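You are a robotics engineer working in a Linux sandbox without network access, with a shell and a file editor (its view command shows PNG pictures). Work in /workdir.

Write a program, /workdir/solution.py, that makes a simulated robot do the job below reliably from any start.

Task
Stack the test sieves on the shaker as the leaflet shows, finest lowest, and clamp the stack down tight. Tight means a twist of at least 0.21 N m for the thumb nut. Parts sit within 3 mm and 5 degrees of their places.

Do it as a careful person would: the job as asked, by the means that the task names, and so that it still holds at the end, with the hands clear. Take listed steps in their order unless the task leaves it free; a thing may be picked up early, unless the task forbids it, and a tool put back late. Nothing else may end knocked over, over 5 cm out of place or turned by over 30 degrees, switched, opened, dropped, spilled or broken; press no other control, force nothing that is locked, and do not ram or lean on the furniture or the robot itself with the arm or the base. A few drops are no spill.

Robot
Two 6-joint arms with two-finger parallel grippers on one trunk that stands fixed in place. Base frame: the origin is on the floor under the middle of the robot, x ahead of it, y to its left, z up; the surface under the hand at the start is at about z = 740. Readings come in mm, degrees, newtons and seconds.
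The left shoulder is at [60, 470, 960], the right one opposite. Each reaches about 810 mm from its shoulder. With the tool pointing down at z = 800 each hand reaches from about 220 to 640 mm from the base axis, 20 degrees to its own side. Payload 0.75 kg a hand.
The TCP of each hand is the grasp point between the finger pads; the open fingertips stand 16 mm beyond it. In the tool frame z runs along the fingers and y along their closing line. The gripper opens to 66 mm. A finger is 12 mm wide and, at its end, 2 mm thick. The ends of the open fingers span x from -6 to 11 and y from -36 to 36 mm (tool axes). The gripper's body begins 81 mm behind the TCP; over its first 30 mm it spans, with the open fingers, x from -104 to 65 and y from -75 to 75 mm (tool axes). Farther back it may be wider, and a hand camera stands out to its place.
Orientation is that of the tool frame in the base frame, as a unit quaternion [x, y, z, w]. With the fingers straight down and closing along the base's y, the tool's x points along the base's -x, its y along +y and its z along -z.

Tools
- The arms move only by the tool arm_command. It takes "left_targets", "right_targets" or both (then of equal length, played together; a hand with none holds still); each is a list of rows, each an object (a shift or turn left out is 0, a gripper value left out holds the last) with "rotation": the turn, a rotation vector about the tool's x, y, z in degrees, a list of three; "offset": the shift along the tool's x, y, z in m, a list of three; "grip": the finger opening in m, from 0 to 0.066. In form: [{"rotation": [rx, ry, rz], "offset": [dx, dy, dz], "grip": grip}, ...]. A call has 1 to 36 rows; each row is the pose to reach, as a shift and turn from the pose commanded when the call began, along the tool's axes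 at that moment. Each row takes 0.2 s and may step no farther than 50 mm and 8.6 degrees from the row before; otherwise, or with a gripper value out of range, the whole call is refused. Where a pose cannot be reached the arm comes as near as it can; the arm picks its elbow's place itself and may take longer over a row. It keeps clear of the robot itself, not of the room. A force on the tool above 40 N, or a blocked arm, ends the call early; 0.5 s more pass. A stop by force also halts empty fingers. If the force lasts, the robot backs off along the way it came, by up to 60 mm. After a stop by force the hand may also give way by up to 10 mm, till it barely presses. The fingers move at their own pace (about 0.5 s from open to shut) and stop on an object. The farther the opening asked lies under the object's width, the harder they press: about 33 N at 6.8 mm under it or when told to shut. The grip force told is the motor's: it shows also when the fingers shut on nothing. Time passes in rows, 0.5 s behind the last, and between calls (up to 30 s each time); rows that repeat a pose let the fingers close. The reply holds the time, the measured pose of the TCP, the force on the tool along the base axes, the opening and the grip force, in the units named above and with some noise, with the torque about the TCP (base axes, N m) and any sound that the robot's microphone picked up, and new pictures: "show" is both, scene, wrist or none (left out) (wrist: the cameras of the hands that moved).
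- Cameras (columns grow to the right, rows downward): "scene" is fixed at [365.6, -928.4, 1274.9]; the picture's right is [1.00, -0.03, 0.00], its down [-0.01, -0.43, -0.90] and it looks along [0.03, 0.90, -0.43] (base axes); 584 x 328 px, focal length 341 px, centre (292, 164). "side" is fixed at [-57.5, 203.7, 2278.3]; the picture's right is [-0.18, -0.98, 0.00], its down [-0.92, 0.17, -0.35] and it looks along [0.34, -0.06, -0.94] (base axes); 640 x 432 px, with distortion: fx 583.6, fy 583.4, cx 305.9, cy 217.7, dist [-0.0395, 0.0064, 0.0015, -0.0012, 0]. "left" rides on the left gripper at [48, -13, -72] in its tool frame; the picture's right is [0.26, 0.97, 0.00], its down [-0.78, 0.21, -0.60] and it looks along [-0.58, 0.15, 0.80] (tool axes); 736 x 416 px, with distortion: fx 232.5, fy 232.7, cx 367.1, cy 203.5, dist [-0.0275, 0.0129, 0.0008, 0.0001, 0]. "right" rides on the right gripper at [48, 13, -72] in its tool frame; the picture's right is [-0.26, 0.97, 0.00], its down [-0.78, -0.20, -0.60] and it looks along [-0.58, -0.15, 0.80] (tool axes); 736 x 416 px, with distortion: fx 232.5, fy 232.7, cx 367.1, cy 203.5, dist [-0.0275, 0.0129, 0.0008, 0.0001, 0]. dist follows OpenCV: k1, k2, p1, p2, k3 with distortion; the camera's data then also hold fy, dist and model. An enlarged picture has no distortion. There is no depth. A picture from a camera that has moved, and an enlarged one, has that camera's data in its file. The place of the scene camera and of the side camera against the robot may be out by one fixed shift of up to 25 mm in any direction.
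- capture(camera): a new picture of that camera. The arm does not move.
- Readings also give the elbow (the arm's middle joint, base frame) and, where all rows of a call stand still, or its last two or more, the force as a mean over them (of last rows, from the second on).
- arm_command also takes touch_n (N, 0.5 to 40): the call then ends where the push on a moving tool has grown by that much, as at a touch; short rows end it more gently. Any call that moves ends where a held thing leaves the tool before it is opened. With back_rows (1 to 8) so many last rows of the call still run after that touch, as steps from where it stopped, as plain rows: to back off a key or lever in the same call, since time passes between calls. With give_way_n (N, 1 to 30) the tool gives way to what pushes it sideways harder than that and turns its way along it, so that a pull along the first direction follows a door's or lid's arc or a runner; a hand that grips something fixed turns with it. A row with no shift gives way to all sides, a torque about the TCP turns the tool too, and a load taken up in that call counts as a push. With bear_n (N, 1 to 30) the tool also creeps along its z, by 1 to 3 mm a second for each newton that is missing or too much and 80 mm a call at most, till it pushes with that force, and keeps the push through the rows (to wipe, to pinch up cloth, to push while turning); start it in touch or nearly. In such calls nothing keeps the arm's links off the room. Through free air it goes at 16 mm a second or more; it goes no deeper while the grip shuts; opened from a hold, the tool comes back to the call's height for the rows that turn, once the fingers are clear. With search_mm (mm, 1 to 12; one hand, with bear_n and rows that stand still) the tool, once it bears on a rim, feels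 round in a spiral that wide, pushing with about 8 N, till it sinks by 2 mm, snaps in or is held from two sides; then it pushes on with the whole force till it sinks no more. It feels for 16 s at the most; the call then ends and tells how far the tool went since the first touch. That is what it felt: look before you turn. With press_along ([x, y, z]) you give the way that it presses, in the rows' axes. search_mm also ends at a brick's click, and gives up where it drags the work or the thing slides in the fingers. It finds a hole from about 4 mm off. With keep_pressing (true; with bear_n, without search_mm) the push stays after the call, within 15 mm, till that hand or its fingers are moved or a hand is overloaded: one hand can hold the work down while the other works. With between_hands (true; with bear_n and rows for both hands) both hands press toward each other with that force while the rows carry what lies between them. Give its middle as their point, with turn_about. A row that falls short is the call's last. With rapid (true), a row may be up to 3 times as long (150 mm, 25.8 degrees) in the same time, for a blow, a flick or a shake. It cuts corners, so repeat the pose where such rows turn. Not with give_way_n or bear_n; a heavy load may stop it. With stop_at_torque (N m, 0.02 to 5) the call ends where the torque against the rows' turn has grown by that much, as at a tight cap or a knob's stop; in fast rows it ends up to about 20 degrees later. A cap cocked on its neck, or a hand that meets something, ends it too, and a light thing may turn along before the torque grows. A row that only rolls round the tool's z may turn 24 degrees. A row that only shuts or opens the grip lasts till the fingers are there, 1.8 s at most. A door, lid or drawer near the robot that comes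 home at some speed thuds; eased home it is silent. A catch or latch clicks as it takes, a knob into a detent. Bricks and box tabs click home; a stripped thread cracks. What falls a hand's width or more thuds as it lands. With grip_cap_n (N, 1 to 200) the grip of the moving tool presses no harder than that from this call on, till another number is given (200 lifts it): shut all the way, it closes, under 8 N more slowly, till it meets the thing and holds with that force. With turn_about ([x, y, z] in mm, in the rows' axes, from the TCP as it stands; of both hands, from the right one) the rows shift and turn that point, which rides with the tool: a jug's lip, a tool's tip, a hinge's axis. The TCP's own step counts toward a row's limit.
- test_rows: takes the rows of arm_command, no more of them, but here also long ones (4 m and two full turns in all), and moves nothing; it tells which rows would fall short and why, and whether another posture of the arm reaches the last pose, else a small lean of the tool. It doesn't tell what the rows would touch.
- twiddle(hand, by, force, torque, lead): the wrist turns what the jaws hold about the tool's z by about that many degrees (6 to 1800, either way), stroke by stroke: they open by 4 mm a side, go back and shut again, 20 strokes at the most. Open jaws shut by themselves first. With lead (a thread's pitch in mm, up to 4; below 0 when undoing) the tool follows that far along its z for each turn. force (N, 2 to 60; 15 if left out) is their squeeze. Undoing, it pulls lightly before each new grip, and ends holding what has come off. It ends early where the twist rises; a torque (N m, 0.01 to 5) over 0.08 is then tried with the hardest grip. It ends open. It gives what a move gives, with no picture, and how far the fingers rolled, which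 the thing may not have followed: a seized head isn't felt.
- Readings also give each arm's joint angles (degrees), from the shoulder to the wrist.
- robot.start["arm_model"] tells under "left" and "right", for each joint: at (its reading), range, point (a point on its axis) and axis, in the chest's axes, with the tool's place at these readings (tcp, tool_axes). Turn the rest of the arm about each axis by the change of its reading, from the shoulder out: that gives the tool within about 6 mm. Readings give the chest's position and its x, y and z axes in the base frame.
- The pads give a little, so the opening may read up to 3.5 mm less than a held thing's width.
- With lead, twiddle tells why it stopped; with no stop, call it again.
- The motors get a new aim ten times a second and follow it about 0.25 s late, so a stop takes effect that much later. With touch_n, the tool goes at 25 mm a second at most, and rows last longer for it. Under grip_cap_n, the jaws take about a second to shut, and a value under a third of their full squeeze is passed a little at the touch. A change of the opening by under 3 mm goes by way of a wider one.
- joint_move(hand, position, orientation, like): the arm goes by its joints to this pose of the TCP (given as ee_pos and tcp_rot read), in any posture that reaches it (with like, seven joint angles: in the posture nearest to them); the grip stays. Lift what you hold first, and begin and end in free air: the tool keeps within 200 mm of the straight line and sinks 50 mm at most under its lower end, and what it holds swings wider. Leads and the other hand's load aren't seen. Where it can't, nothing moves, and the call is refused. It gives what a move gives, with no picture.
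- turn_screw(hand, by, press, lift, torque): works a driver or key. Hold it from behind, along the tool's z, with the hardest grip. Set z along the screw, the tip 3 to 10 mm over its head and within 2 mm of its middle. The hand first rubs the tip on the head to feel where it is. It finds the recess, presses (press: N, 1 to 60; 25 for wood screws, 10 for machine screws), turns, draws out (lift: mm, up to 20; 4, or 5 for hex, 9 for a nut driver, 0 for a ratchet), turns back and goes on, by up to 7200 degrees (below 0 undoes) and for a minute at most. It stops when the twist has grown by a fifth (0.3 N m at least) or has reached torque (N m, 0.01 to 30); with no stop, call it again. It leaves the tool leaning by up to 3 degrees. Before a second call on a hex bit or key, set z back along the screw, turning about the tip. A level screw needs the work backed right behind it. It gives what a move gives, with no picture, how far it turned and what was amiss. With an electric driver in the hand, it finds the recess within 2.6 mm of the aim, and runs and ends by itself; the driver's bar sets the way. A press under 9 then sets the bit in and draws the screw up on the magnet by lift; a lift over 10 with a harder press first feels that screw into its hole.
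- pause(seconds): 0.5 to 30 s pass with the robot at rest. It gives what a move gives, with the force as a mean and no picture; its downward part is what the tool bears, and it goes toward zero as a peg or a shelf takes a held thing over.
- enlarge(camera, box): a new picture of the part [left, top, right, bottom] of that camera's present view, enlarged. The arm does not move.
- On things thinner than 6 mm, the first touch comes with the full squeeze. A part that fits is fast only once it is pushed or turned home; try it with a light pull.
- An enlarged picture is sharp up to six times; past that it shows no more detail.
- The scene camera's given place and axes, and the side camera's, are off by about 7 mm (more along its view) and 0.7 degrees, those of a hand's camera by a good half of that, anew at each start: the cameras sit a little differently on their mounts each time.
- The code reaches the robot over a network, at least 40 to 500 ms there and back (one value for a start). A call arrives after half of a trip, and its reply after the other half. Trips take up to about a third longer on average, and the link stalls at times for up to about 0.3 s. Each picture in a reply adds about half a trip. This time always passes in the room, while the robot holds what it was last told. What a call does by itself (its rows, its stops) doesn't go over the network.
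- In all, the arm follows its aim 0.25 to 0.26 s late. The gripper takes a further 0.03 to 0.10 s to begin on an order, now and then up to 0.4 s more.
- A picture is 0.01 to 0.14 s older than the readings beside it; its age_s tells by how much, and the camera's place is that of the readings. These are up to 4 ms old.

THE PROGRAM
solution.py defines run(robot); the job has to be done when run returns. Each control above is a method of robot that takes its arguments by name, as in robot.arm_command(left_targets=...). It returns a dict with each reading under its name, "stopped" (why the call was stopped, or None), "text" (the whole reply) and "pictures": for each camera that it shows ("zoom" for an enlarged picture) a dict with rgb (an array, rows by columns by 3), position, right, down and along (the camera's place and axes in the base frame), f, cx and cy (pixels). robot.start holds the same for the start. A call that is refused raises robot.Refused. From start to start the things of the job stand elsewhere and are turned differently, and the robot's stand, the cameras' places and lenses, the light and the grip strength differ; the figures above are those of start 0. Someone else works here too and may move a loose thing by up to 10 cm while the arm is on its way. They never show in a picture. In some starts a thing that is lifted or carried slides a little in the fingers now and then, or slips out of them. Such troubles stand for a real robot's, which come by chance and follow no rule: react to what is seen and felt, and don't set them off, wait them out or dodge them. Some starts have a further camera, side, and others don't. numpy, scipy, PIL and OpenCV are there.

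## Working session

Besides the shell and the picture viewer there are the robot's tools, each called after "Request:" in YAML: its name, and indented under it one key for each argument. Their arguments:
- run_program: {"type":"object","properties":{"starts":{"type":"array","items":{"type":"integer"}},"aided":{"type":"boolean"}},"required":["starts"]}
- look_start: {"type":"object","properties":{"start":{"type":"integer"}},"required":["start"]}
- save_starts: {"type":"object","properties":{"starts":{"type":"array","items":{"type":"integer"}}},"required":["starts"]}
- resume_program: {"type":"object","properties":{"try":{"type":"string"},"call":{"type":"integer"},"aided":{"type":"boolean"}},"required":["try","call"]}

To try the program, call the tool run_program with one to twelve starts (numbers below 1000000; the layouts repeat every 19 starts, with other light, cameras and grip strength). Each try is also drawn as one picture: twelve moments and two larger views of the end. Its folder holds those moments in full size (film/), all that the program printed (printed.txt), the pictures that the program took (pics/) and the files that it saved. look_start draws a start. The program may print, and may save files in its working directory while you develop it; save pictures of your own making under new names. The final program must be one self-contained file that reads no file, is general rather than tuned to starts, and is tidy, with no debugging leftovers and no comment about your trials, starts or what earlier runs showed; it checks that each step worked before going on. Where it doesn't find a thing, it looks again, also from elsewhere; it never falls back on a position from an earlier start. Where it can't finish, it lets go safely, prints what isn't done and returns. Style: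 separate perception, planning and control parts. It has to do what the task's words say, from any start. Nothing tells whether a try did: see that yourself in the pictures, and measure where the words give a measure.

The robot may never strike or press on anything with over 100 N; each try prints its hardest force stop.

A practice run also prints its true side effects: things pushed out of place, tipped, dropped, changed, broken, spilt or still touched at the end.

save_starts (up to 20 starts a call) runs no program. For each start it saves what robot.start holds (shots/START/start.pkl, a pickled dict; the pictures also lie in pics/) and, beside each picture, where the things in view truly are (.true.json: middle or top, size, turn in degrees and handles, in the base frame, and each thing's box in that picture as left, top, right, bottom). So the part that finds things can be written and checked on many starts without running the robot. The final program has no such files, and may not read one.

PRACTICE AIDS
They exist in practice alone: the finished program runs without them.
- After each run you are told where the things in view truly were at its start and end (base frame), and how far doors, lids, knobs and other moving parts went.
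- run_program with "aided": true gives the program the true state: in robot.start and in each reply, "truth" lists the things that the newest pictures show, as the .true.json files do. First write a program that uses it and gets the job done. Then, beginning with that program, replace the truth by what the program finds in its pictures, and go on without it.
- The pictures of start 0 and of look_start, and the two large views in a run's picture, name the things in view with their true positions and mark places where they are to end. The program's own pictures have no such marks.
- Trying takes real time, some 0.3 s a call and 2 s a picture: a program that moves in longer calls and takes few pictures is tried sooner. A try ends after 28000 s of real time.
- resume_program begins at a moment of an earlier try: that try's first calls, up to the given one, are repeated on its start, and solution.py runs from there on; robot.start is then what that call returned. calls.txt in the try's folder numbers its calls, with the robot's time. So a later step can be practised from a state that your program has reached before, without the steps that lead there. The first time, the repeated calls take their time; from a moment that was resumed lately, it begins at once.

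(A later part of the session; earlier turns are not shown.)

```bash
cd /workdir && cat src/d_vision.py src/e_scene.py
```

```text
class View:
    """A picture from a hand's camera. Points are given in the camera's frame."""

    def __init__(self, hand, picture, opening):
        self.hand, self.rgb, self.opening = hand, np.asarray(picture["rgb"]), opening
        self.size = np.array(self.rgb.shape[1::-1])
        self.focal = np.array([picture["f"], picture.get("fy", picture["f"])])
        self.centre = np.array([picture["cx"], picture["cy"]]) - 0.5
        self.dist = picture.get("dist", np.zeros(5))
        self.tone = 16 * np.sqrt(self.rgb.astype(np.float32) + 8)
        self.fields = {}

    def project(self, points):
        flat = np.clip(points[..., :2] / np.maximum(points[..., 2:], 1e-3), -3, 3)
        x, y = flat[..., 0], flat[..., 1]
        k1, k2, p1, p2, k3 = self.dist
        r = x * x + y * y
        scale = 1 + r * (k1 + r * (k2 + r * k3))
        return self.centre + self.focal * np.stack([x * scale + 2 * p1 * x * y + p2 * (r + 2 * x * x),
                                                    y * scale + 2 * p2 * x * y + p1 * (r + 2 * y * y)], -1)

    def contains(self, points, border=4):
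        pixels = self.project(points)
        return ((pixels > border) & (pixels < self.size - 1 - border)).all(-1) & (points[..., 2] > 10)

    def field(self, blur):
        if blur not in self.fields:
            self.fields[blur] = cv2.GaussianBlur(edge_field(self.tone), (0, 0), blur)
        return self.fields[blur]

    def nearest_edges(self, pixels, normals, spread):
        """For each pixel, the offset along its normal to the likeliest edge, and that edge's weight."""
        width = int(2.5 * spread) + 1
        across = pixels[:, None] + np.arange(-width - 4, width + 5)[:, None] * normals[:, None]
        along = (normals[:, ::-1] * (1, -1))[:, None]
        profile = sum(sample(self.tone, across + k * along) for k in range(-2, 3)) / 5
        slope = norm(gaussian_filter1d(profile, 0.9, axis=1, order=1), axis=-1)[:, 3:-3]
        before, here, after = slope[:, :-2], slope[:, 1:-1], slope[:, 2:]
        peak = (here >= before) & (here > after) & (here > 1.2)
        offset = np.arange(-width, width + 1) + peak * (before - after) / (2 * np.minimum(before - 2 * here + after, -1e-6))
        weight = peak * here / (here + 4) * np.exp(-0.5 * (offset / spread) ** 2)
        best = np.arange(len(pixels)), weight.argmax(1)
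        return offset[best], weight[best]


def sample(image, pixels):
    return cv2.remap(image, pixels.astype(np.float32), None, cv2.INTER_LINEAR, borderMode=cv2.BORDER_REPLICATE)


def edge_field(tone):
    """Edge strength, from 0 to 1, as a vector at twice the angle of the edge's normal."""
    smooth = cv2.GaussianBlur(tone, (0, 0), 0.8)
    gx, gy = cv2.Sobel(smooth, -1, 1, 0) / 8, cv2.Sobel(smooth, -1, 0, 1) / 8
    field = np.dstack([(gx * gx - gy * gy).sum(2), (2 * gx * gy).sum(2)])
    slope = np.sqrt(norm(field, axis=2, keepdims=True))
    return field / (slope * (slope + 5) + 1e-6)


def doubled(normals):
    return np.c_[normals[:, 0] ** 2 - normals[:, 1] ** 2, 2 * normals[:, 0] * normals[:, 1]]


class Match:
    """A shape laid over a picture, and moved until its edges lie on the picture's."""
    DRAWS = np.random.default_rng(0).standard_normal((4000, 6))

    def __init__(self, view, shape, expected, cov, screens):
        self.view, self.shape, self.screens = view, shape, screens
        self.expected, self.cov = expected, cov + np.diag([1e-4] * 3 + [1e-8] * 3)
        self.pose, self.score, self.support, self.share = expected, -np.inf, 0.0, 0.0
        self.information, self.pull = np.zeros((6, 6)), np.zeros(6)
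        edges = self._visible(expected)
        if len(edges) < 12:
            return
        best = self._search(expected, edges, None)
        for _ in range(3):
            if best[2] > 0.97:
                break
            again = self._search(best[0], edges, 5.0)
            if again[1] < best[1] + 0.01:
                break
            best = again
        self.pose = best[0]
        edges = self._visible(self.pose)
        if len(edges) >= 12:
            self.middle = edges[:, :3].mean(0)
            self.pose, self.score, self.support, self.information, self.pull = self._refine(self.pose, edges, (1.5, 1.2, 1.2))

    def _visible(self, pose):
        edges = self.shape.edges(inv(pose)[:3, 3])
        points = carry(pose, edges[:, :3])
        shown = self.view.contains(points)
        shown[shown] = unscreened(points[shown], self.screens)
        self.share = shown.mean()
        return edges[shown]

    def _linearise(self, pose, edges):
        """Pixels, edge normals, and the pixels' motion with the pose."""
        points = carry(pose, edges[:, :3])
        pixels = self.view.project(points)
        by_shift = np.stack([self.view.project(points + 0.01 * axis) - pixels for axis in pose[:3, :3].T], -1) / 0.01
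        motion = np.concatenate([by_shift, np.cross(edges[:, None, :3], by_shift)], -1)
        if not self.shape.period:
            motion[..., 5] = 0
        normals = (by_shift @ edges[:, 3:, None])[:, ::-1, 0] * (1, -1)
        return pixels, normals / (norm(normals, axis=1, keepdims=True) + 1e-9), motion

    def _search(self, pose, edges, within):
        """Draws poses round this one, at most some pixels away, and refines those that best fit the blurred edges."""
        pixels, normals, motion = self._linearise(pose, edges[::1 + len(edges) // 110])
        metric = np.einsum("nij,nik->jk", motion, motion) / len(pixels)
        cov = inv(inv(self.cov) + metric / within ** 2 * 2) if within else self.cov
        spread = math.sqrt(np.trace(metric @ cov) / 2)
        draws = self.DRAWS[:int(min(4000, 300 + 200 * spread))]
        steps = 1.2 * draws @ np.linalg.cholesky(cov).T
        moves = np.einsum("nij,mj->mni", motion, steps)
        blur = float(np.clip(round(spread / 5), 1, 6))
        fits = (sample(self.view.field(blur), pixels + moves) * doubled(normals)).sum(2).mean(1)
        fits *= np.exp(-0.008 * (draws ** 2).sum(1))
        starts = [pose]
        for _ in range(int(min(6, 2 * spread))):
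            best = fits.argmax()
            starts.append(pose @ to_pose(steps[best]))
            fits[norm(moves - moves[best], axis=2).mean(1) < 1.5 * blur] = -np.inf
        spreads = np.linspace(1 + 1.3 * blur, 1.2, 4)
        return max((self._refine(start, edges, spreads) for start in starts), key=lambda result: result[1])

    def _refine(self, pose, edges, spreads):
        prior = inv(self.cov)
        for spread in spreads:
            pixels, normals, motion = self._linearise(pose, edges)
            rows = np.einsum("ni,nij->nj", normals, motion)
            offsets, weights = self.view.nearest_edges(pixels, normals, spread)
            away, step = to_step(inv(self.expected) @ pose), np.zeros(6)
            for _ in range(3):
                trust = weights / (1 + ((offsets - rows @ step) / max(0.6, spread / 2.5)) ** 2)
                information, pull = rows.T @ (rows * trust[:, None]), rows.T @ (trust * offsets)
                step = np.linalg.solve(information + prior, pull - prior @ away)
            pose = pose @ to_pose(step)
        self.surprise = (away + step) @ prior @ (away + step)
        score = weights.mean() - 0.002 * self.surprise
        return pose, score, (weights > 0.2).mean(), information, pull - information @ step


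def unscreened(points, screens):
    """Which points no screen hides. A screen: solids, their frame's view of the camera, and a margin."""
    free = np.ones(len(points), bool)
    for solids, camera, margin in screens:
        local = carry(camera, points)
        for solid in solids:
            free &= ~hidden_by(solid, local, camera[:3, 3], margin)
    return free


RINGS = ("pan", "purple", "blue", "green", "yellow", "orange", "red", "black")
HUES = {"purple": 268, "blue": 214, "green": 135, "yellow": 47, "orange": 24, "red": 2}
STACK = RINGS + ("cover",)
NUTS = ("first nut", "second nut")
SHAPES = {"shaker": Shaker(), "pan": Pan(), **{name: Sieve() for name in RINGS[1:]},
          "cover": Cover(), "yoke": Yoke(), **{name: Nut() for name in NUTS}}


class Scene:
    """Finds the things in pictures and keeps the belief about them up to date."""
    CORNER, CELLS, CELL = np.array([200.0, -680.0]), (330, 760), 2.0
    ON_TABLE = (40, 40, 0.1, 0.1, 0.1, 4)
    STEADY, SLID = (0.5, 0.3, 0.5, 0.7, 1.2, 0.7), (3, 0.6, 3.5, 3, 12, 4)

    def __init__(self, belief):
        self.belief, self.bodies = belief, belief.bodies

    def screens(self, view, body=None):
        camera = self.belief.camera(view.hand)
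        found = [(other.shape.solids, inv(self.belief.place(other)) @ camera, -1.0)
                 for other in self.belief.known() if other is not body]
        return found + [(Fingers(opening).solids, inv(self.belief.tool(hand)) @ camera, 1.0)
                        for hand, opening in self.belief.openings.items()]

    def match(self, view, body, within=None, detail=None):
        """Fits a body, or a detail of it, in a picture; within says how many mm off its line of sight it may lie."""
        pose, motion = self.belief.sight(view.hand, body)
        cov = motion @ self.belief.cov @ motion.T
        if within:
            ray = inv(pose)[:3, 3] / norm(pose[:3, 3])
            across = np.c_[np.eye(3) - np.outer(ray, ray), np.zeros((3, 3))]
            cov = cov - cov @ across.T @ np.linalg.solve(across @ cov @ across.T + within ** 2 * np.eye(3), across @ cov)
        return Match(view, detail or body.shape, pose, cov, [] if body.slot is None else self.screens(view, body))

    def track(self, view, body, support=0.6, share=0.25, detail=None):
        match = self.match(view, body, detail=detail)
        found = match.support >= support and match.share >= share
        if found:
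            self.belief.absorb(view.hand, body, match)
            body.quality = max(body.quality, match.score * match.share)
        return found

    def track_load(self, view, body):
        """Tracks a held part, which lies about as before or has slid in the fingers."""
        before, fits = self.belief.cov.copy(), []
        for spread, handicap in ((self.STEADY, 0), (self.SLID, 0.02)):
            self.belief.cov = before.copy()
            self.belief.loosen(body, spread, Fingers.pinch)
            match = self.match(view, body)
            fits.append((match.score - handicap, self.belief.cov))
        self.belief.cov = max(fits, key=lambda fit: fit[0])[1]
        return self.track(view, body, 0.65, 0.12)

    def track_fingers(self, view):
        fingers = Body("fingers", Fingers(view.opening), None)
        fingers.pose, fingers.holder = np.eye(4), view.hand
        return self.track(view, fingers, 0.8)

    def shown(self, view, body):
        """The share of a body's outline that a picture should show."""
        points = carry(self.belief.sight(view.hand, body)[0], body.shape.stencil[::4, :3])
        return (view.contains(points) & unscreened(points, self.screens(view, body))).mean()

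    def candidates(self, view, shape, count):
        """The places on the table where the shape's outline best fits the picture, as seen from above."""
        top = TABLE_Z + shape.height
        cells = np.stack(np.indices(self.CELLS), -1) * self.CELL + self.CORNER
        points = carry(inv(self.belief.camera(view.hand)),
                       np.dstack([cells, np.full(self.CELLS, top + shape.stencil[0, 2])]))
        valid = cv2.erode(view.contains(points).astype(np.uint8), np.ones((5, 5)))
        field = cv2.GaussianBlur(edge_field(sample(view.tone, view.project(points))) * valid[..., None], (0, 0), 1.0)
        half = int(shape.radius / self.CELL) + 2
        yaws = np.arange(0, shape.period, 4 * DEG) if shape.period else [0.0]
        best, best_yaw = np.zeros(self.CELLS), np.zeros(self.CELLS)
        for yaw in yaws:
            spots = np.rint(carry(turn_z(yaw), shape.stencil[:, :3])[:, :2] / self.CELL).astype(int) + half
            along = carry(turn_z(yaw), shape.stencil[:, 3:])
            kernel = np.zeros((2 * half + 1, 2 * half + 1, 2), np.float32)
            np.add.at(kernel, tuple(spots.T), doubled(along[:, :2] * (1, -1)) / len(spots))
            fit = sum(cv2.filter2D(field[..., i], -1, kernel[..., i], borderType=cv2.BORDER_CONSTANT) for i in (0, 1))
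            best_yaw[fit > best] = yaw
            best = np.maximum(best, fit)
        peaks = np.argwhere((best == maximum_filter(best, 15)) & (best > 0.3))
        peaks = sorted(map(tuple, peaks), key=lambda cell: -best[cell])
        poses = [upright(*cells[cell], top, best_yaw[cell]) for cell in peaks]
        return [pose for pose in poses if not self.taken(pose, shape)][:count]

    def taken(self, pose, shape):
        """Whether a known thing stands where this one would."""
        girth = shape.half_width if isinstance(shape, Yoke) else min(shape.radius, 60)
        points = pose[None, :3, 3] + np.array([[0, 0, 0], [0, 0, -8], [0, 0, -16]])
        return any(distance_to(solid, carry(inv(other.pose), points)).min() < 0.6 * girth
                   for other in self.belief.known() if other.holder is None for solid in other.shape.solids)

    def colours(self, view, match, points):
        """The colours at these points of a matched body, over the colour of the table around it."""
        eye, shape = inv(match.pose)[:3, 3], match.shape
        around = np.vstack([circle(shape.radius + gap, -shape.height, 40) for gap in (14, 24)])[:, :3]
        around = around[~hidden_by(shape.solids[0], around, eye, 3)]
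        found = []
        for group in (points, around):
            group = carry(match.pose, group)
            group = group[view.contains(group, 1) & unscreened(group, match.screens)]
            if not len(group):
                return np.zeros((1, 3))
            found.append(sample(view.rgb, view.project(group)[None])[0].astype(float))
        table = found[1][found[1].sum(1) >= np.median(found[1].sum(1))]
        return found[0] / np.maximum(np.median(table, 0), 1)

    def paint(self, view, match):
        """Hue, saturation and lightness of a matched body."""
        eye, shape = inv(match.pose)[:3, 3], match.shape
        if isinstance(shape, Sieve):
            spots = np.vstack([circle(37.25, 0, 40), facing(circle(shape.radius, -9, 60), eye),
                               seen_into(circle(shape.bore, -8, 60), eye, shape.bore - 0.5)])
        elif isinstance(shape, Yoke):
            spots = outline(65, 6, 0, 5)
        else:
            spots = circle(0.7 * shape.radius, shape.stencil[0, 2], 40)
        colours = self.colours(view, match, spots[:, :3])
        chroma = np.ptp(colours, axis=1) / (colours.max(1) + 0.05)
        vivid = np.median(colours[chroma >= np.median(chroma)], 0)
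        hue, saturation, _ = cv2.cvtColor(vivid.astype(np.float32)[None, None], cv2.COLOR_RGB2HSV)[0, 0]
        return hue, saturation, np.percentile(colours.mean(1), 30)

    def trial(self, view, name, pose):
        """Fits the named body at a candidate place, without changing the belief."""
        body = self.bodies[name]
        kept = body.pose, body.holder, self.belief.cov.copy()
        self.belief.assume(body, pose, self.ON_TABLE)
        match = self.match(view, body, 9 if isinstance(body.shape, (Sieve, Cover, Nut)) else 4)
        body.pose, body.holder, self.belief.cov = kept
        return match

    def adopt(self, view, name, pose, match):
        body = self.bodies[name]
        self.belief.assume(body, pose, self.ON_TABLE)
        self.belief.absorb(view.hand, body, match)
        body.label_known, body.quality = False, match.score * match.share

    def find_shaker(self, view):
        for pose in self.candidates(view, SHAPES["shaker"], 3):
            pose = upright(*pose[:3, 3], wrap(heading(pose), math.pi))
            match = self.trial(view, "shaker", pose)
            if match.support > 0.8 and match.share > 0.3:
                self.adopt(view, "shaker", pose, match)
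                return True
        return False

    def ring_name(self, view, match):
        hue, saturation, lightness = self.paint(view, match)
        if saturation > 0.28:
            return min(HUES, key=lambda name: abs(wrap(hue - HUES[name], 360)))
        return "black" if lightness < 0.29 else "pan"

    def clutter(self, view, match):
        """The share of a body's surroundings that is not plain table."""
        eye, shape = inv(match.pose)[:3, 3], match.shape
        around = np.vstack([circle(shape.radius + gap, -shape.height, 60) for gap in (10, 18)])[:, :3]
        points = carry(match.pose, around[~hidden_by(shape.solids[0], around, eye, 6)])
        points = points[view.contains(points) & unscreened(points, match.screens)]
        return (norm(sample(view.field(1.0), view.project(points)[None]), axis=2) > 0.3).mean() if len(points) else 1.0

    def identify(self, view, kind, pose):
        """The name, pose and match of what lies at a candidate place, if it is one of the parts."""
        poses = {name: upright(*pose[:2, 3], TABLE_Z + SHAPES[name].height, heading(pose)) for name in SHAPES}
        match = self.trial(view, kind, poses[kind])
        if match.share < 0.6 or kind != "yoke" and self.clutter(view, match) > 0.45:
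            return None
        if self.taken(self.belief.camera(view.hand) @ match.pose, match.shape):
            return None
        name = kind
        if kind == "black" and match.score > 0.3:
            name = self.ring_name(view, match)
            if name == "pan":
                rivals = {rival: self.trial(view, rival, poses[rival]) for rival in ("pan", "cover")}
                name = max(rivals, key=lambda rival: rivals[rival].score)
                match = rivals[name]
        elif kind in NUTS:
            hue, saturation, lightness = self.paint(view, match)
            if not (25 < hue < 70 and saturation > 0.15 or lightness > 1.1 and match.score > 0.7):
                return None
            name = next((nut for nut in NUTS if self.bodies[nut].pose is None), None)
        least = 0.48 if name in STACK else 0.6
        return (name, poses[name], match) if name and match.score > least else None

    def sweep(self, view):
        """Checks the parts that a picture should show on the table, and looks in it for the missing ones."""
        shaker = self.bodies["shaker"]
        if shaker.pose is None:
            if not self.find_shaker(view):
                return
        elif self.shown(view, shaker) > 0.3:
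            self.track(view, shaker, 0.8, 0.2)
        eye = self.belief.camera(view.hand)[:2, 3]
        for body in sorted(self.belief.known(), key=lambda body: norm(body.pose[:2, 3] - eye)):
            if body is not shaker and not body.placed and not body.holder and self.shown(view, body) > 0.8:
                if not self.track(view, body, 0.65):
                    body.pose = None
        for kind, names in (("black", STACK), (NUTS[0], NUTS), ("yoke", ("yoke",))):
            if any(self.bodies[name].pose is None or self.bodies[name].quality < 0.5 for name in names):
                for pose in self.candidates(view, SHAPES[kind], len(names) + 3):
                    found = not self.taken(pose, SHAPES[kind]) and self.identify(view, kind, pose)
                    if found and self.outdoes(self.bodies[found[0]], found[2]):
                        self.adopt(view, *found)

    @staticmethod
    def outdoes(body, match):
        return body.pose is None or not body.placed and not body.holder and match.score * match.share > body.quality + 0.05

    def read_label(self, view, body):
        """Turns a sieve's frame so that its x runs through the two labels."""
        pose = self.belief.sight(view.hand, body)[0]
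        wall = circle(body.shape.radius, -9, 360)
        sight = inv(pose)[:3, 3] - wall[:, :3]
        points = carry(pose, wall[:, :3])
        seen = (sight[:, :2] * wall[:, :2]).sum(1) > 0.12 * body.shape.radius * norm(sight, axis=1)
        seen &= view.contains(points) & unscreened(points, self.screens(view, body))
        if seen.sum() < 90:
            return
        rows = np.stack([carry(pose @ shift(z=z), wall[seen, :3]) for z in np.linspace(-3.5, 3.5, 8)])
        colours = np.log(sample(view.rgb, view.project(rows)) + 5.0)
        white = (colours.min(2) - (0.8 * colours.max(2) if body.name in HUES else 0)).max(0)
        angles, yaws = np.arctan2(wall[seen, 1], wall[seen, 0]), np.arange(180) * DEG
        masks = (abs(wrap(angles - yaws[:, None], math.pi)) < body.shape.label).astype(float)
        masks -= masks.mean(1, keepdims=True)
        white -= white.mean()
        fits = masks @ white / (norm(masks, axis=1) * norm(white) + 1e-9)
        if fits.max() > 0.7 and white.std() > 0.1:
            self.belief.respin(body, yaws[fits.argmax()])
            body.label_known = True
```

```bash
cd /workdir && cat src/f_plan.py src/g_control.py
```

```text
# ---------------------------------------------------------------- planning

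def box_points(low, high, spacing):
    """Points on the faces of a box."""
    axes = [np.linspace(a, b, 2 + int((b - a) / spacing)) for a, b in zip(low, high)]
    points = np.stack(np.meshgrid(*axes), -1).reshape(-1, 3)
    return points[((points == low) | (points == high)).any(1)]


def gripper_points(opening):
    """Points on the gripper, in the tool frame."""
    points = [box_points((-30, -75, -105), (30, 75, -81), 9), box_points((-104, -22, -150), (-30, 22, -108), 9),
              box_points((40, -25, -92), (66, 25, -68), 9), box_points((-38, -45, -215), (38, 45, -105), 16)]
    for rise, side in itertools.product(np.arange(0, 95, 6.0), (-1, 1)):
        y = sorted(side * (opening / 2 + np.array([0, Fingers.thickness + 0.47 * rise])))
        points.append(box_points((max(-30, Fingers.far - 0.38 * rise), y[0], Fingers.tip - rise),
                                 (min(30, Fingers.near + 0.33 * rise), y[1], Fingers.tip - rise), 9))
    return np.unique(np.vstack(points), axis=0)


class Grip:
    """A way to hold a part: which hand, how it leans, and its spin about the part's upright axis."""

    def __init__(self, hand, shape, twist, lean, spin):
        self.hand, self.shape, self.twist, self.lean, self.spin = hand, shape, twist, lean, spin
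        self.style = hand, twist, lean

    def spun(self, spin):
        return Grip(self.hand, self.shape, self.twist, self.lean, spin)

    def tool(self, pose):
        """The tool's pose on a part at pose; the spin counts from the base's x.

        Leaning fingers grip higher, so that their lowest corner stays as high.
        """
        higher = shift(z=5 * (math.cos(self.lean) + abs(math.sin(self.lean)) - 1))
        return (pose @ turn_z(self.spin - heading(pose)) @ shift(*self.shape.pinch) @ higher
                @ tool_down(self.twist, self.lean) @ inv(Fingers.pinch))


class Move:
    """One pick and place: the grip, the turn on the way, and the spot on the table if it is only a stopover."""

    def __init__(self, cost, grip, turn, spot=None):
        self.cost, self.grip, self.turn, self.spot = cost, grip, turn, spot


class Planner:
    SPINS = np.arange(24) * 15 * DEG
    WIDE = 30.0
    BEAM = block((-500, -2000, 0), (176, 2000, 865))

    def __init__(self, belief):
        self.belief, self.bodies = belief, belief.bodies
        self.clouds, self.backdrop, self.busy = {}, [], None

    @contextmanager
    def minding(self, hand):
        """Plans made inside keep clear of this arm, where it is now."""
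        self.busy = hand
        try:
            yield
        finally:
            self.busy = None

    def fence(self):
        """The leaflet leans back behind the parts on the left: keeps the hands out of that space."""
        x, y = self.bodies["shaker"].pose[:2, 3]
        back = max([x + 70] + [body.pose[0, 3] + min(body.shape.radius, 40) for body in self.belief.known()
                               if body.pose[1, 3] > y + 60]) + 25 - x
        slope = 28 * DEG
        self.backdrop = [np.array([[-math.cos(slope), 0, math.sin(slope), back * math.cos(slope) + 45 * math.sin(slope)],
                                   [0, -1, 0, 40], [0, 0, 1, -225]])]

    def gap(self, points, skip=()):
        """How far these points stay from the things that stand about, up to WIDE."""
        least = self.WIDE
        for body in self.belief.known():
            if body.holder or body in skip:
                continue
            shaker = body.name == "shaker"
            local = carry(inv(body.pose), points[points[:, 2] < body.pose[2, 3] + (230 if shaker else 0) + 1.5 * self.WIDE])
            if shaker and len(local):
                least = min([least] + [max(distance_to(solid, local).min(), 8.0) for solid in self.backdrop])
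            local = local[(abs(local[:, :2]) < body.shape.radius + self.WIDE).all(1)]
            if len(local):
                least = min(least, *(distance_to(solid, local).min() for solid in body.shape.solids))
        return least

    def clearance(self, hand, q, opening, load=None, skip=(), table=False):
        """How far the hand, its forearm and its load stay from other things, and from the robot's beam."""
        size = 4 * math.ceil(opening / 4)
        if size not in self.clouds:
            self.clouds[size] = gripper_points(size)
        tool, frames = self.belief.tool(hand, q), self.belief.chains[hand].frames(q)
        forearm = np.linspace(frames[2, :3, 3], frames[3, :3, 3], 24)
        side = 35 * frames[2, :3, 1]
        points = [carry(tool, self.clouds[size])] + [forearm + k * side - (0, 0, 40) for k in (-1, -0.5, 0, 0.5, 1)]
        if load:
            outline_ = load.shape.stencil[::3, :3]
            points += [carry(tool @ load.pose, outline_), carry(tool @ load.pose, outline_ * (1, 1, 0) - (0, 0, load.shape.height))]
        points = np.vstack(points)
        gaps = [self.gap(points, skip), distance_to(self.BEAM, points).min(), points[:, 2].min() - TABLE_Z if table else self.WIDE]
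        if self.busy == OTHER[hand]:
            gaps.append(cdist(points, self.belief.chains[self.busy].bones(self.belief.postures[self.busy])).min() - 90)
        return min(gaps)

    def cost(self, hand, tool, opening, skip=(), rises=(0, 30), least=4.0):
        """What it costs to stand at this pose and straight above it; infinite where that cannot be done."""
        chain, total = self.belief.chains[hand], 0.0
        if norm(tool[:3, 3] - chain.hand * tool[:3, 2] - chain.shoulder) > chain.upper + chain.fore + 20:
            return math.inf
        postures = [self.belief.posture_for(hand, shift(z=rise) @ tool, 1) for rise in rises]
        if min(map(chain.room, postures)) < 3.5 * DEG:
            return math.inf
        for q in postures:
            gap = self.clearance(hand, q, opening, skip=skip)
            if gap < least:
                return math.inf
            total += (max(0, 20 - gap) / 10) ** 2 + (max(0, 22 * DEG - chain.room(q)) / (10 * DEG)) ** 2 + 0.03 * q[5] ** 2
        return total / len(rises)

    def grips(self, shape, spins):
        return [Grip(hand, shape, twist, lean * DEG, spin)
                for hand, twist, lean, spin in itertools.product(HANDS, shape.twists, shape.leans, spins)]

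    def grip_cost(self, body, grip, pose, rises=(0, 30)):
        blind = 2.0 if body.name == "yoke" and grip.lean < 0 else 0.0
        return self.cost(grip.hand, grip.tool(pose), grip.shape.opening, (body,), rises) + (grip.lean / (32 * DEG)) ** 2 + blind

    def ranked(self, body, grips, pose, rises=(0, 30)):
        costs = [(self.grip_cost(body, grip, pose, rises), grip) for grip in grips]
        return sorted((pair for pair in costs if pair[0] < math.inf), key=lambda pair: pair[0])

    def spins_on(self, body, pose):
        return heading(pose) + (np.array([0, math.pi]) if body.shape.period else self.SPINS)

    def spins_for(self, body, end_spin, end):
        """The spins at which to take a part so that it comes to lie as end does."""
        if body.shape.period or body.label_known:
            return end_spin - heading(end) + heading(body.pose) + np.array([0, math.pi])
        return self.SPINS

    def spots(self, body, effort):
        """Free places on the table round the shaker, with their crowding; effort says which come first."""
        x, y = self.bodies["shaker"].pose[:2, 3]
        radius = min(body.shape.radius, 60)
        disc = np.vstack([circle(r, TABLE_Z + 6, 16)[:, :3] for r in (radius, radius / 2, 1)])
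        places = np.array(list(itertools.product(np.arange(-185, 70, 17) + x, np.arange(-340, 400, 17) + y)))
        gaps = np.array([self.gap(disc + (*place, 0), (body,)) for place in places])
        order = 2.5 * (self.WIDE - gaps) + [effort(place) for place in places]
        order[gaps < 11] = math.inf
        while order.min() < math.inf:
            best = order.argmin()
            yield upright(*places[best], TABLE_Z + body.shape.height), ((self.WIDE - gaps[best]) / 15) ** 2
            order[norm(places - places[best], axis=1) < 40] = math.inf

    def resting_place(self, hand, body):
        """A free place on the table, near by, where the hand can put down what it holds."""
        now = self.belief.place(body)
        for spot, _ in self.spots(body, lambda place: norm(place - now[:2, 3])):
            for turn in sorted(wrap(self.SPINS[::2]), key=abs):
                pose = spot @ turn_z(heading(now) + turn)
                if self.cost(hand, pose @ inv(body.pose), body.shape.opening) < 4:
                    return pose
        raise Trouble(f"no free place to put the {body.name} down")

    def move(self, body, seat, endings):
        """The next move toward the seat, where endings are the grips that work there, with their costs."""
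        best, costs = Move(math.inf, None, 0), {}
        for cost, ending in endings:
            for spin in self.spins_for(body, ending.spin, seat) if cost < best.cost else ():
                total = cost + self.kept_cost(costs, body, ending.spun(spin), body.pose)
                if total < best.cost:
                    best = Move(total, ending.spun(spin), ending.spin - spin)
        if endings and best.cost > endings[0][0] + 5:
            best = min(best, self.stopover(body, seat, endings), key=lambda move: move.cost)
        if not best.grip:
            raise Trouble(f"no way to bring the {body.name} to its place")
        return best

    def kept_cost(self, costs, body, grip, pose):
        key = grip.style, round(grip.spin / DEG) % 360
        if key not in costs:
            costs[key] = self.grip_cost(body, grip, pose)
        return costs[key]

    def lies(self, body, grips, pose, spot):
        """The cheapest move between pose and spot for each way that the part may lie at the spot."""
        best, costs = {}, {}
        for (cost, grip), spin in itertools.product(grips, self.SPINS):
            lie = round((heading(pose) + spin - grip.spin) / DEG) % 180 if body.shape.period or body.label_known else 0
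            cost += self.kept_cost(costs, body, grip.spun(spin), spot)
            if cost < (best[lie].cost if lie in best else math.inf):
                best[lie] = Move(cost, grip, spin - grip.spin, spot)
        return best

    def stopover(self, body, seat, endings):
        """A move to a place on the table from which the part can be taken to its seat."""
        def varied(grips):
            styles = list(dict.fromkeys(grip.style for _, grip in grips))
            styles = [style for hand in HANDS for style in [style for style in styles if style[0] == hand][:5]]
            return [pair for pair in grips if pair[1].style in styles]

        best = Move(math.inf, None, 0)
        picks = varied(self.ranked(body, self.grips(body.shape, self.spins_on(body, body.pose)), body.pose))
        if not picks:
            return best
        shoulders = [self.belief.chains[grips[0][1].hand].shoulder[:2] for grips in (picks, endings)]
        spots = self.spots(body, lambda place: max(480, *(norm(place - shoulder) for shoulder in shoulders)))
        for tried, (spot, crowding) in enumerate(itertools.islice(spots, 30)):
            if best.grip and tried > 4:
                break
            onward = self.lies(body, varied(endings), seat, spot)
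            for lie, move in self.lies(body, picks if onward else [], body.pose, spot).items():
                move.cost += 1.5 + crowding + (onward[lie].cost if lie in onward else math.inf)
                best = min(best, move, key=lambda move: move.cost)
        return best

    def sweep(self, nut):
        """The best way to turn a nut on its stud: grips that follow each other clockwise."""
        best, spins = (math.inf, None), np.arange(150, -151, -10) * DEG
        for hand, lean in itertools.product(HANDS, Nut.leans):
            grips = [Grip(hand, nut.shape, 0, lean * DEG, spin) for spin in spins]
            costs = [self.cost(hand, grip.tool(nut.pose), Nut.opening, (nut,), (8, 0), 1) for grip in grips]
            runs = [(np.mean(costs[a:b]) + max(costs[a:b]) / 2 + 30 / (b - a - 1) + (lean / 32) ** 2, grips[a:b])
                    for a, b in itertools.combinations(range(len(spins) + 1), 2) if 5 < b - a < 20]
            best = min(best, *runs, key=lambda run: run[0])
        if best[1] is None:
            raise Trouble(f"no room to turn the {nut.name}")
        return best[1]

    def viewpoint(self, hand, target, opening, slant, distances, dislike):
        """A tool pose for a look at the target, and its cost.

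        The line of sight slants by this angle from the fingers; dislike gives a cost for the eye's place.
        """
        toward = target - self.belief.chains[hand].shoulder
        ahead, mount, best = math.atan2(toward[1], toward[0]), self.belief.mount(hand), (math.inf, None)
        for (far, distance), lean, swing in itertools.product(enumerate(distances), (22, 8, 36), (0, -30, 30, -60, 60)):
            tool = tool_down(ahead + swing * DEG, lean * DEG)
            ray = (tool @ turn_y(-slant))[:3, 2]
            eye = target - distance * ray
            effort = 0.8 * far + abs(lean - 22) / 25 + abs(swing) / 100 + dislike(eye)
            if effort < best[0]:
                tool[:3, 3] = eye - (tool @ mount)[:3, 3]
                effort += self.cost(hand, tool, opening, rises=(0,), least=18)
                effort += (self.WIDE - self.gap(np.linspace(target - 60 * ray, eye, 30))) / 12
                best = min(best, (effort, tool), key=lambda pair: pair[0])
        return best

    def straight(self, hand, start, end):
        """Postures along the straight line between two tool poses, without the first."""
        step = to_step(inv(start) @ end)
        count = 1 + int(max(norm(step[:3]) / 15, norm(step[3:]) / (8 * DEG)))
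        return [self.belief.posture_for(hand, blend(start, end, (i + 1) / count)) for i in range(count)]

    def route(self, hand, goal, opening, load=None):
        """Postures that take the tool to goal well clear of everything, by way of one free pose near each end."""
        chain, start = self.belief.chains[hand], self.belief.tool(hand)
        end = self.belief.posture_for(hand, goal)
        if chain.room(end) < 2 * DEG:
            raise Trouble("a pose is out of reach")
        ends = [self.clearance(hand, q, opening, load, table=True) for q in (self.belief.postures[hand], end)]

        def risk(path, floor):
            if min(map(chain.room, path)) < min(2 * DEG, chain.room(self.belief.postures[hand]) - DEG):
                return math.inf
            gaps = np.array([self.clearance(hand, q, opening, load, table=True) for q in path])
            return math.inf if gaps.min() < floor else (np.maximum(0, 24 - gaps) ** 2).sum()

        def ways_out(pose, gap):
            inward = (chain.shoulder - pose[:3, 3]) * (1, 1, 0)
            inward /= norm(inward)
            high = max(0, 1045 - pose[2, 3])
            steps = [(0, 0, 40), (0, 0, 90), (-80, 0, 25), (-110, 0, 70), 50 * inward + (0, 0, 50), 130 * inward + (0, 0, 70),
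                     40 * inward + (0, 0, high), 130 * inward + (0, 0, high), (-110, 0, high)]
            found = [(0.0, [self.belief.posture_for(hand, pose)])]
            for step in steps:
                path = found[0][1] + self.straight(hand, pose, shift(*step) @ pose)
                found.append((norm(step) + risk(path[1:], min(gap - 1.5, 8)), path))
            return [way for way in found if way[0] < math.inf]

        def span(a, b):
            return norm((a - b) * (450, 400, 300, 150, 150, 60))

        options = sorted(((out + into + span(a[-1], b[-1]), a, b) for (out, a), (into, b)
                          in itertools.product(ways_out(start, ends[0]), ways_out(goal, ends[1]))), key=lambda way: way[0])
        best, best_path = math.inf, None
        for length, a, b in options:
            if length > best:
                break
            middle = list(np.linspace(a[-1], b[-1], 2 + int(span(a[-1], b[-1]) / 15))[1:])
            length += risk(middle, min(min(ends) - 1.5, 8))
            if length < best:
                best, best_path = length, a[1:] + middle + b[-2::-1]
        if best_path is None:
            raise Trouble("no free way for the arm")
        return best_path


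# ----------------------------------------------------------------- control

def read_tool(reply, hand):
    pose = shift(*reply[hand + "_ee_pos"])
    pose[:3, :3] = Rotation.from_quat(reply[hand + "_tcp_rot"]).as_matrix()
    return pose


def read_camera(picture):
    pose = shift(*picture["position"])
    pose[:3, :3] = Rotation.from_matrix(np.c_[picture["right"], picture["down"], picture["along"]]).as_matrix()
    return pose


class Arm:
    """Drives one arm.

    plan is the posture it should be in, aim the one that the motors are told, q the one it is in. Each
    joint trails its aim by a sag under load and by its friction, on the side that it last turned to.
    """

    def __init__(self, robot, hand, belief):
        self.robot, self.hand, self.belief, self.chain = robot, hand, belief, belief.chains[hand]
        self.load = None
        self.read(robot.start)
        self.forget_aim()

    def read(self, reply):
        self.opening, self.angles = reply[self.hand + "_gripper_width"], list(reply[self.hand + "_joint angles"])
        self.belief.openings[self.hand] = self.opening
        self.wrench = np.r_[reply[self.hand + "_wrist_force"], reply[self.hand + "_ft_torque"]]
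        self.stand_at(read_tool(reply, self.hand))

    def stand_at(self, pose):
        self.q = self.chain.joints(pose)
        self.belief.moved(self.hand, self.q)

    def tool(self):
        return self.belief.tool(self.hand)

    def lag(self, q):
        on_elbow = 0.49 * math.sin(q[1] + q[2]) + 0.08 * math.sin(q[1] + q[2] + q[4])
        on_shoulder = on_elbow + 0.73 * math.sin(q[1])
        sag = np.array([0, -1.28 * on_shoulder, -1.25 * on_elbow, 0, -0.07, 0])
        friction = np.array([0.25, 0.87 * max(on_shoulder, 0.3), 1.05 * on_elbow, 0.2, 0.15, 0.33])
        return (sag + self.sides * friction) * DEG

    def forget_aim(self):
        self.plan, self.aim, self.sides, self.aim_known = self.q, self.q, np.zeros(6), False

    def reset_aim(self):
        """Rows count from an aim that is not told; a move to an absolute pose makes it known."""
        self.plan = self.q
        self.glide(self.q + self.lag(self.q))

    def glide(self, aim):
        """One short move by the joints, which ends more exactly than rows do."""
        pose = self.chain.tool(aim)
        try:
            reply = self.robot.joint_move(hand=self.hand, position=pose[:3, 3].tolist(),
                                          orientation=Rotation.from_matrix(pose[:3, :3]).as_quat().tolist(),
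                                          like=self.angles)
        except self.robot.Refused:
            return self.play([aim])
        self.aim, self.aim_known = aim, True
        self.take(reply)

    def take(self, reply):
        self.read(reply)
        if reply["stopped"] or "out of reach" in reply["text"]:
            self.forget_aim()
            raise Stopped(f"the {self.hand} arm stopped: {reply['stopped'] or 'out of reach'}")

    def play(self, aims, grip=None, **options):
        """Takes the aim through these postures, a row each."""
        queue, rows = list(aims), []
        start = last = self.chain.tool(self.aim)
        previous = self.aim
        while queue:
            pose = self.chain.tool(queue[0])
            step, total = to_step(inv(last) @ pose), to_step(inv(start) @ pose)
            if norm(step[:3]) > 48 or norm(step[3:]) > 8.3 * DEG:
                queue.insert(0, (previous + queue[0]) / 2)
                continue
            rows.append({"offset": (total[:3] / 1000).tolist(), "rotation": (total[3:] / DEG).tolist()})
            if grip is not None:
                rows[-1]["grip"] = grip / 1000
            previous, last = queue.pop(0), pose
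            if not queue or len(rows) == 36 or norm(total[3:]) > 150 * DEG:
                reply = self.robot.arm_command(**{self.hand + "_targets": rows}, **options)
                self.aim, start, rows = previous, last, []
                self.take(reply)

    def grip(self, opening, **options):
        self.play([self.aim], opening, **options)

    def spaced(self, path, stride, swing):
        """Postures along a path from the planned one, one a row, eased in and out."""
        path = np.array([self.plan, *path])
        fine = np.vstack([path[:1]] + [np.linspace(a, b, 2 + int(abs(b - a).max() / (2 * DEG)))[1:]
                                       for a, b in zip(path, path[1:])])
        tools = [self.chain.tool(q) for q in fine]
        steps = np.array([to_step(inv(a) @ b) for a, b in zip(tools, tools[1:])])
        time = np.r_[0, np.cumsum(np.maximum(norm(steps[:, :3], axis=1) / stride, norm(steps[:, 3:], axis=1) / swing) + 1e-9)]
        count = math.ceil(time[-1] + 1) if time[-1] > 0.5 else 1
        speed = np.minimum(1, np.minimum(np.arange(count) + 1, count - np.arange(count)) / 2)
        marks = np.cumsum(speed) / speed.sum() * time[-1]
        return np.array([np.interp(marks, time, column) for column in fine.T]).T

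    def follow(self, path, stride=32.0, swing=7 * DEG, grip=None, **options):
        """Follows postures, leading each joint by its lag."""
        aims, turned = [], self.plan
        for self.plan in self.spaced(path, stride, swing):
            going = abs(self.plan - turned) > 0.06 * DEG
            self.sides = np.where(going, np.sign(self.plan - turned), self.sides)
            turned = np.where(going, self.plan, turned)
            aims.append(self.plan + self.lag(self.plan))
        self.play(aims, grip, **options)

    def lift(self, height, stride=12.0, **options):
        """Goes straight up, or down, from the planned pose."""
        pose = self.chain.tool(self.plan)
        self.follow([self.chain.joints(shift(z=z) @ pose) for z in np.linspace(0, height, 2 + int(abs(height) / 6))[1:]],
                    stride, **options)

    def sink(self, depth):
        """Goes straight down: the waist is given no lead, so that it stays put, and shoulder and elbow keep theirs."""
        q = self.chain.joints(shift(z=-depth) @ self.chain.tool(self.plan))
        self.sides = np.r_[0, self.sides[1:3], self.sides_for(q)[3:]]
        self.plan = q
        self.glide(q + self.lag(q))

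    def feel_down(self):
        """Feels round on what the load stands on until it sinks into its hole, if there is one near."""
        self.read(self.robot.arm_command(**{self.hand + "_targets": [{}] * 2}, bear_n=5, search_mm=2.5,
                                         press_along=(-self.tool()[2, :3]).tolist()))
        self.forget_aim()
        self.reset_aim()

    def sides_for(self, q):
        return np.where(abs(q - self.plan) > 0.06 * DEG, np.sign(q - self.plan), self.sides)

    def step_to(self, q):
        self.sides, self.plan = self.sides_for(q), q
        self.glide(q + self.lag(q))

    def miss(self, goal, spot):
        """The shift of a spot that rides with the tool, and the turn, that are left to the goal; base axes."""
        tool = self.tool()
        return np.r_[carry(goal, spot) - carry(tool, spot), to_step(goal @ inv(tool))[3:]]

    def dock(self, goal, spot, angle):
        """Corrects what is left to the goal; turns smaller than angle are let be.

        The arm backs off and comes down again with every joint turning the same way each time, so
        that friction leaves the same lag each time.
        """
        miss, centre = self.miss(goal, spot), carry(self.tool(), spot)
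        miss[3:] *= norm(miss[3:]) > angle
        miss[:3] *= 1 - 0.4 * np.exp(-(miss[:3] / 1.2) ** 2)
        true = shift(*centre) @ to_pose(miss) @ shift(*-centre) @ self.belief.tool(self.hand, self.plan)
        end = self.belief.posture_for(self.hand, true)
        pose = self.chain.tool(end)
        back = self.chain.joints(shift(z=8) @ pose)
        back[:3] = np.minimum(back, end - 0.5 * DEG)[:3]
        wrist = self.chain.frames(back)[3, :3, 3] - self.chain.frames(end)[3, :3, 3]
        self.step_to(self.chain.joints(shift(*wrist) @ pose))
        self.step_to(end)

    def near(self, goal, spot, across, height, angle):
        miss = self.miss(goal, spot)
        return norm(miss[:2]) < across and abs(miss[2]) < height and norm(miss[3:]) < angle

    def settle(self, goal, spot, across, height, angle, tries=5):
        for _ in range(tries):
            if self.near(goal, spot, across, height, angle):
                return True
            self.dock(goal, spot, 0.85 * angle)
        return self.near(goal, spot, across, height, angle)


class Eyes:
    """Takes pictures with the hands' cameras."""
    AHEAD = (160, 0, 576, 235)

    def __init__(self, robot, arms):
        self.robot, self.arms = robot, arms
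        self.lenses = {hand: View(hand, robot.start["pictures"][hand], arms[hand].opening) for hand in HANDS}

    def picture(self, hand, box=None):
        arm = self.arms[hand]
        if box is None:
            picture = self.robot.capture(camera=hand)["pictures"][hand]
        else:
            picture = self.robot.enlarge(camera=hand, box=[int(round(edge)) for edge in box])["pictures"]["zoom"]
        arm.stand_at(read_camera(picture) @ inv(arm.belief.mounts[hand]))
        return View(hand, picture, arm.opening)

    def on(self, hand, *bodies):
        """An enlarged picture that takes in these bodies."""
        lens, belief = self.lenses[hand], self.arms[hand].belief
        points = np.vstack([carry(belief.sight(hand, body)[0], body.shape.stencil[:, :3] - (0, 0, depth))
                            for body in bodies for depth in (0, body.shape.height)])
        pixels = np.clip(lens.project(points), 0, lens.size)
        low, high = pixels.min(0) - 16, pixels.max(0) + 16
        least = points[:, 2].min() / lens.focal[0]
        size = lens.size * np.clip(((high - low) / lens.size).max(), min(0.25 / least, 0.6), 1)
        corner = np.clip((low + high - size) / 2, 0, lens.size - size)
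        return self.picture(hand, [*corner, *(corner + size)] if size[0] < 0.9 * lens.size[0] else None)
```

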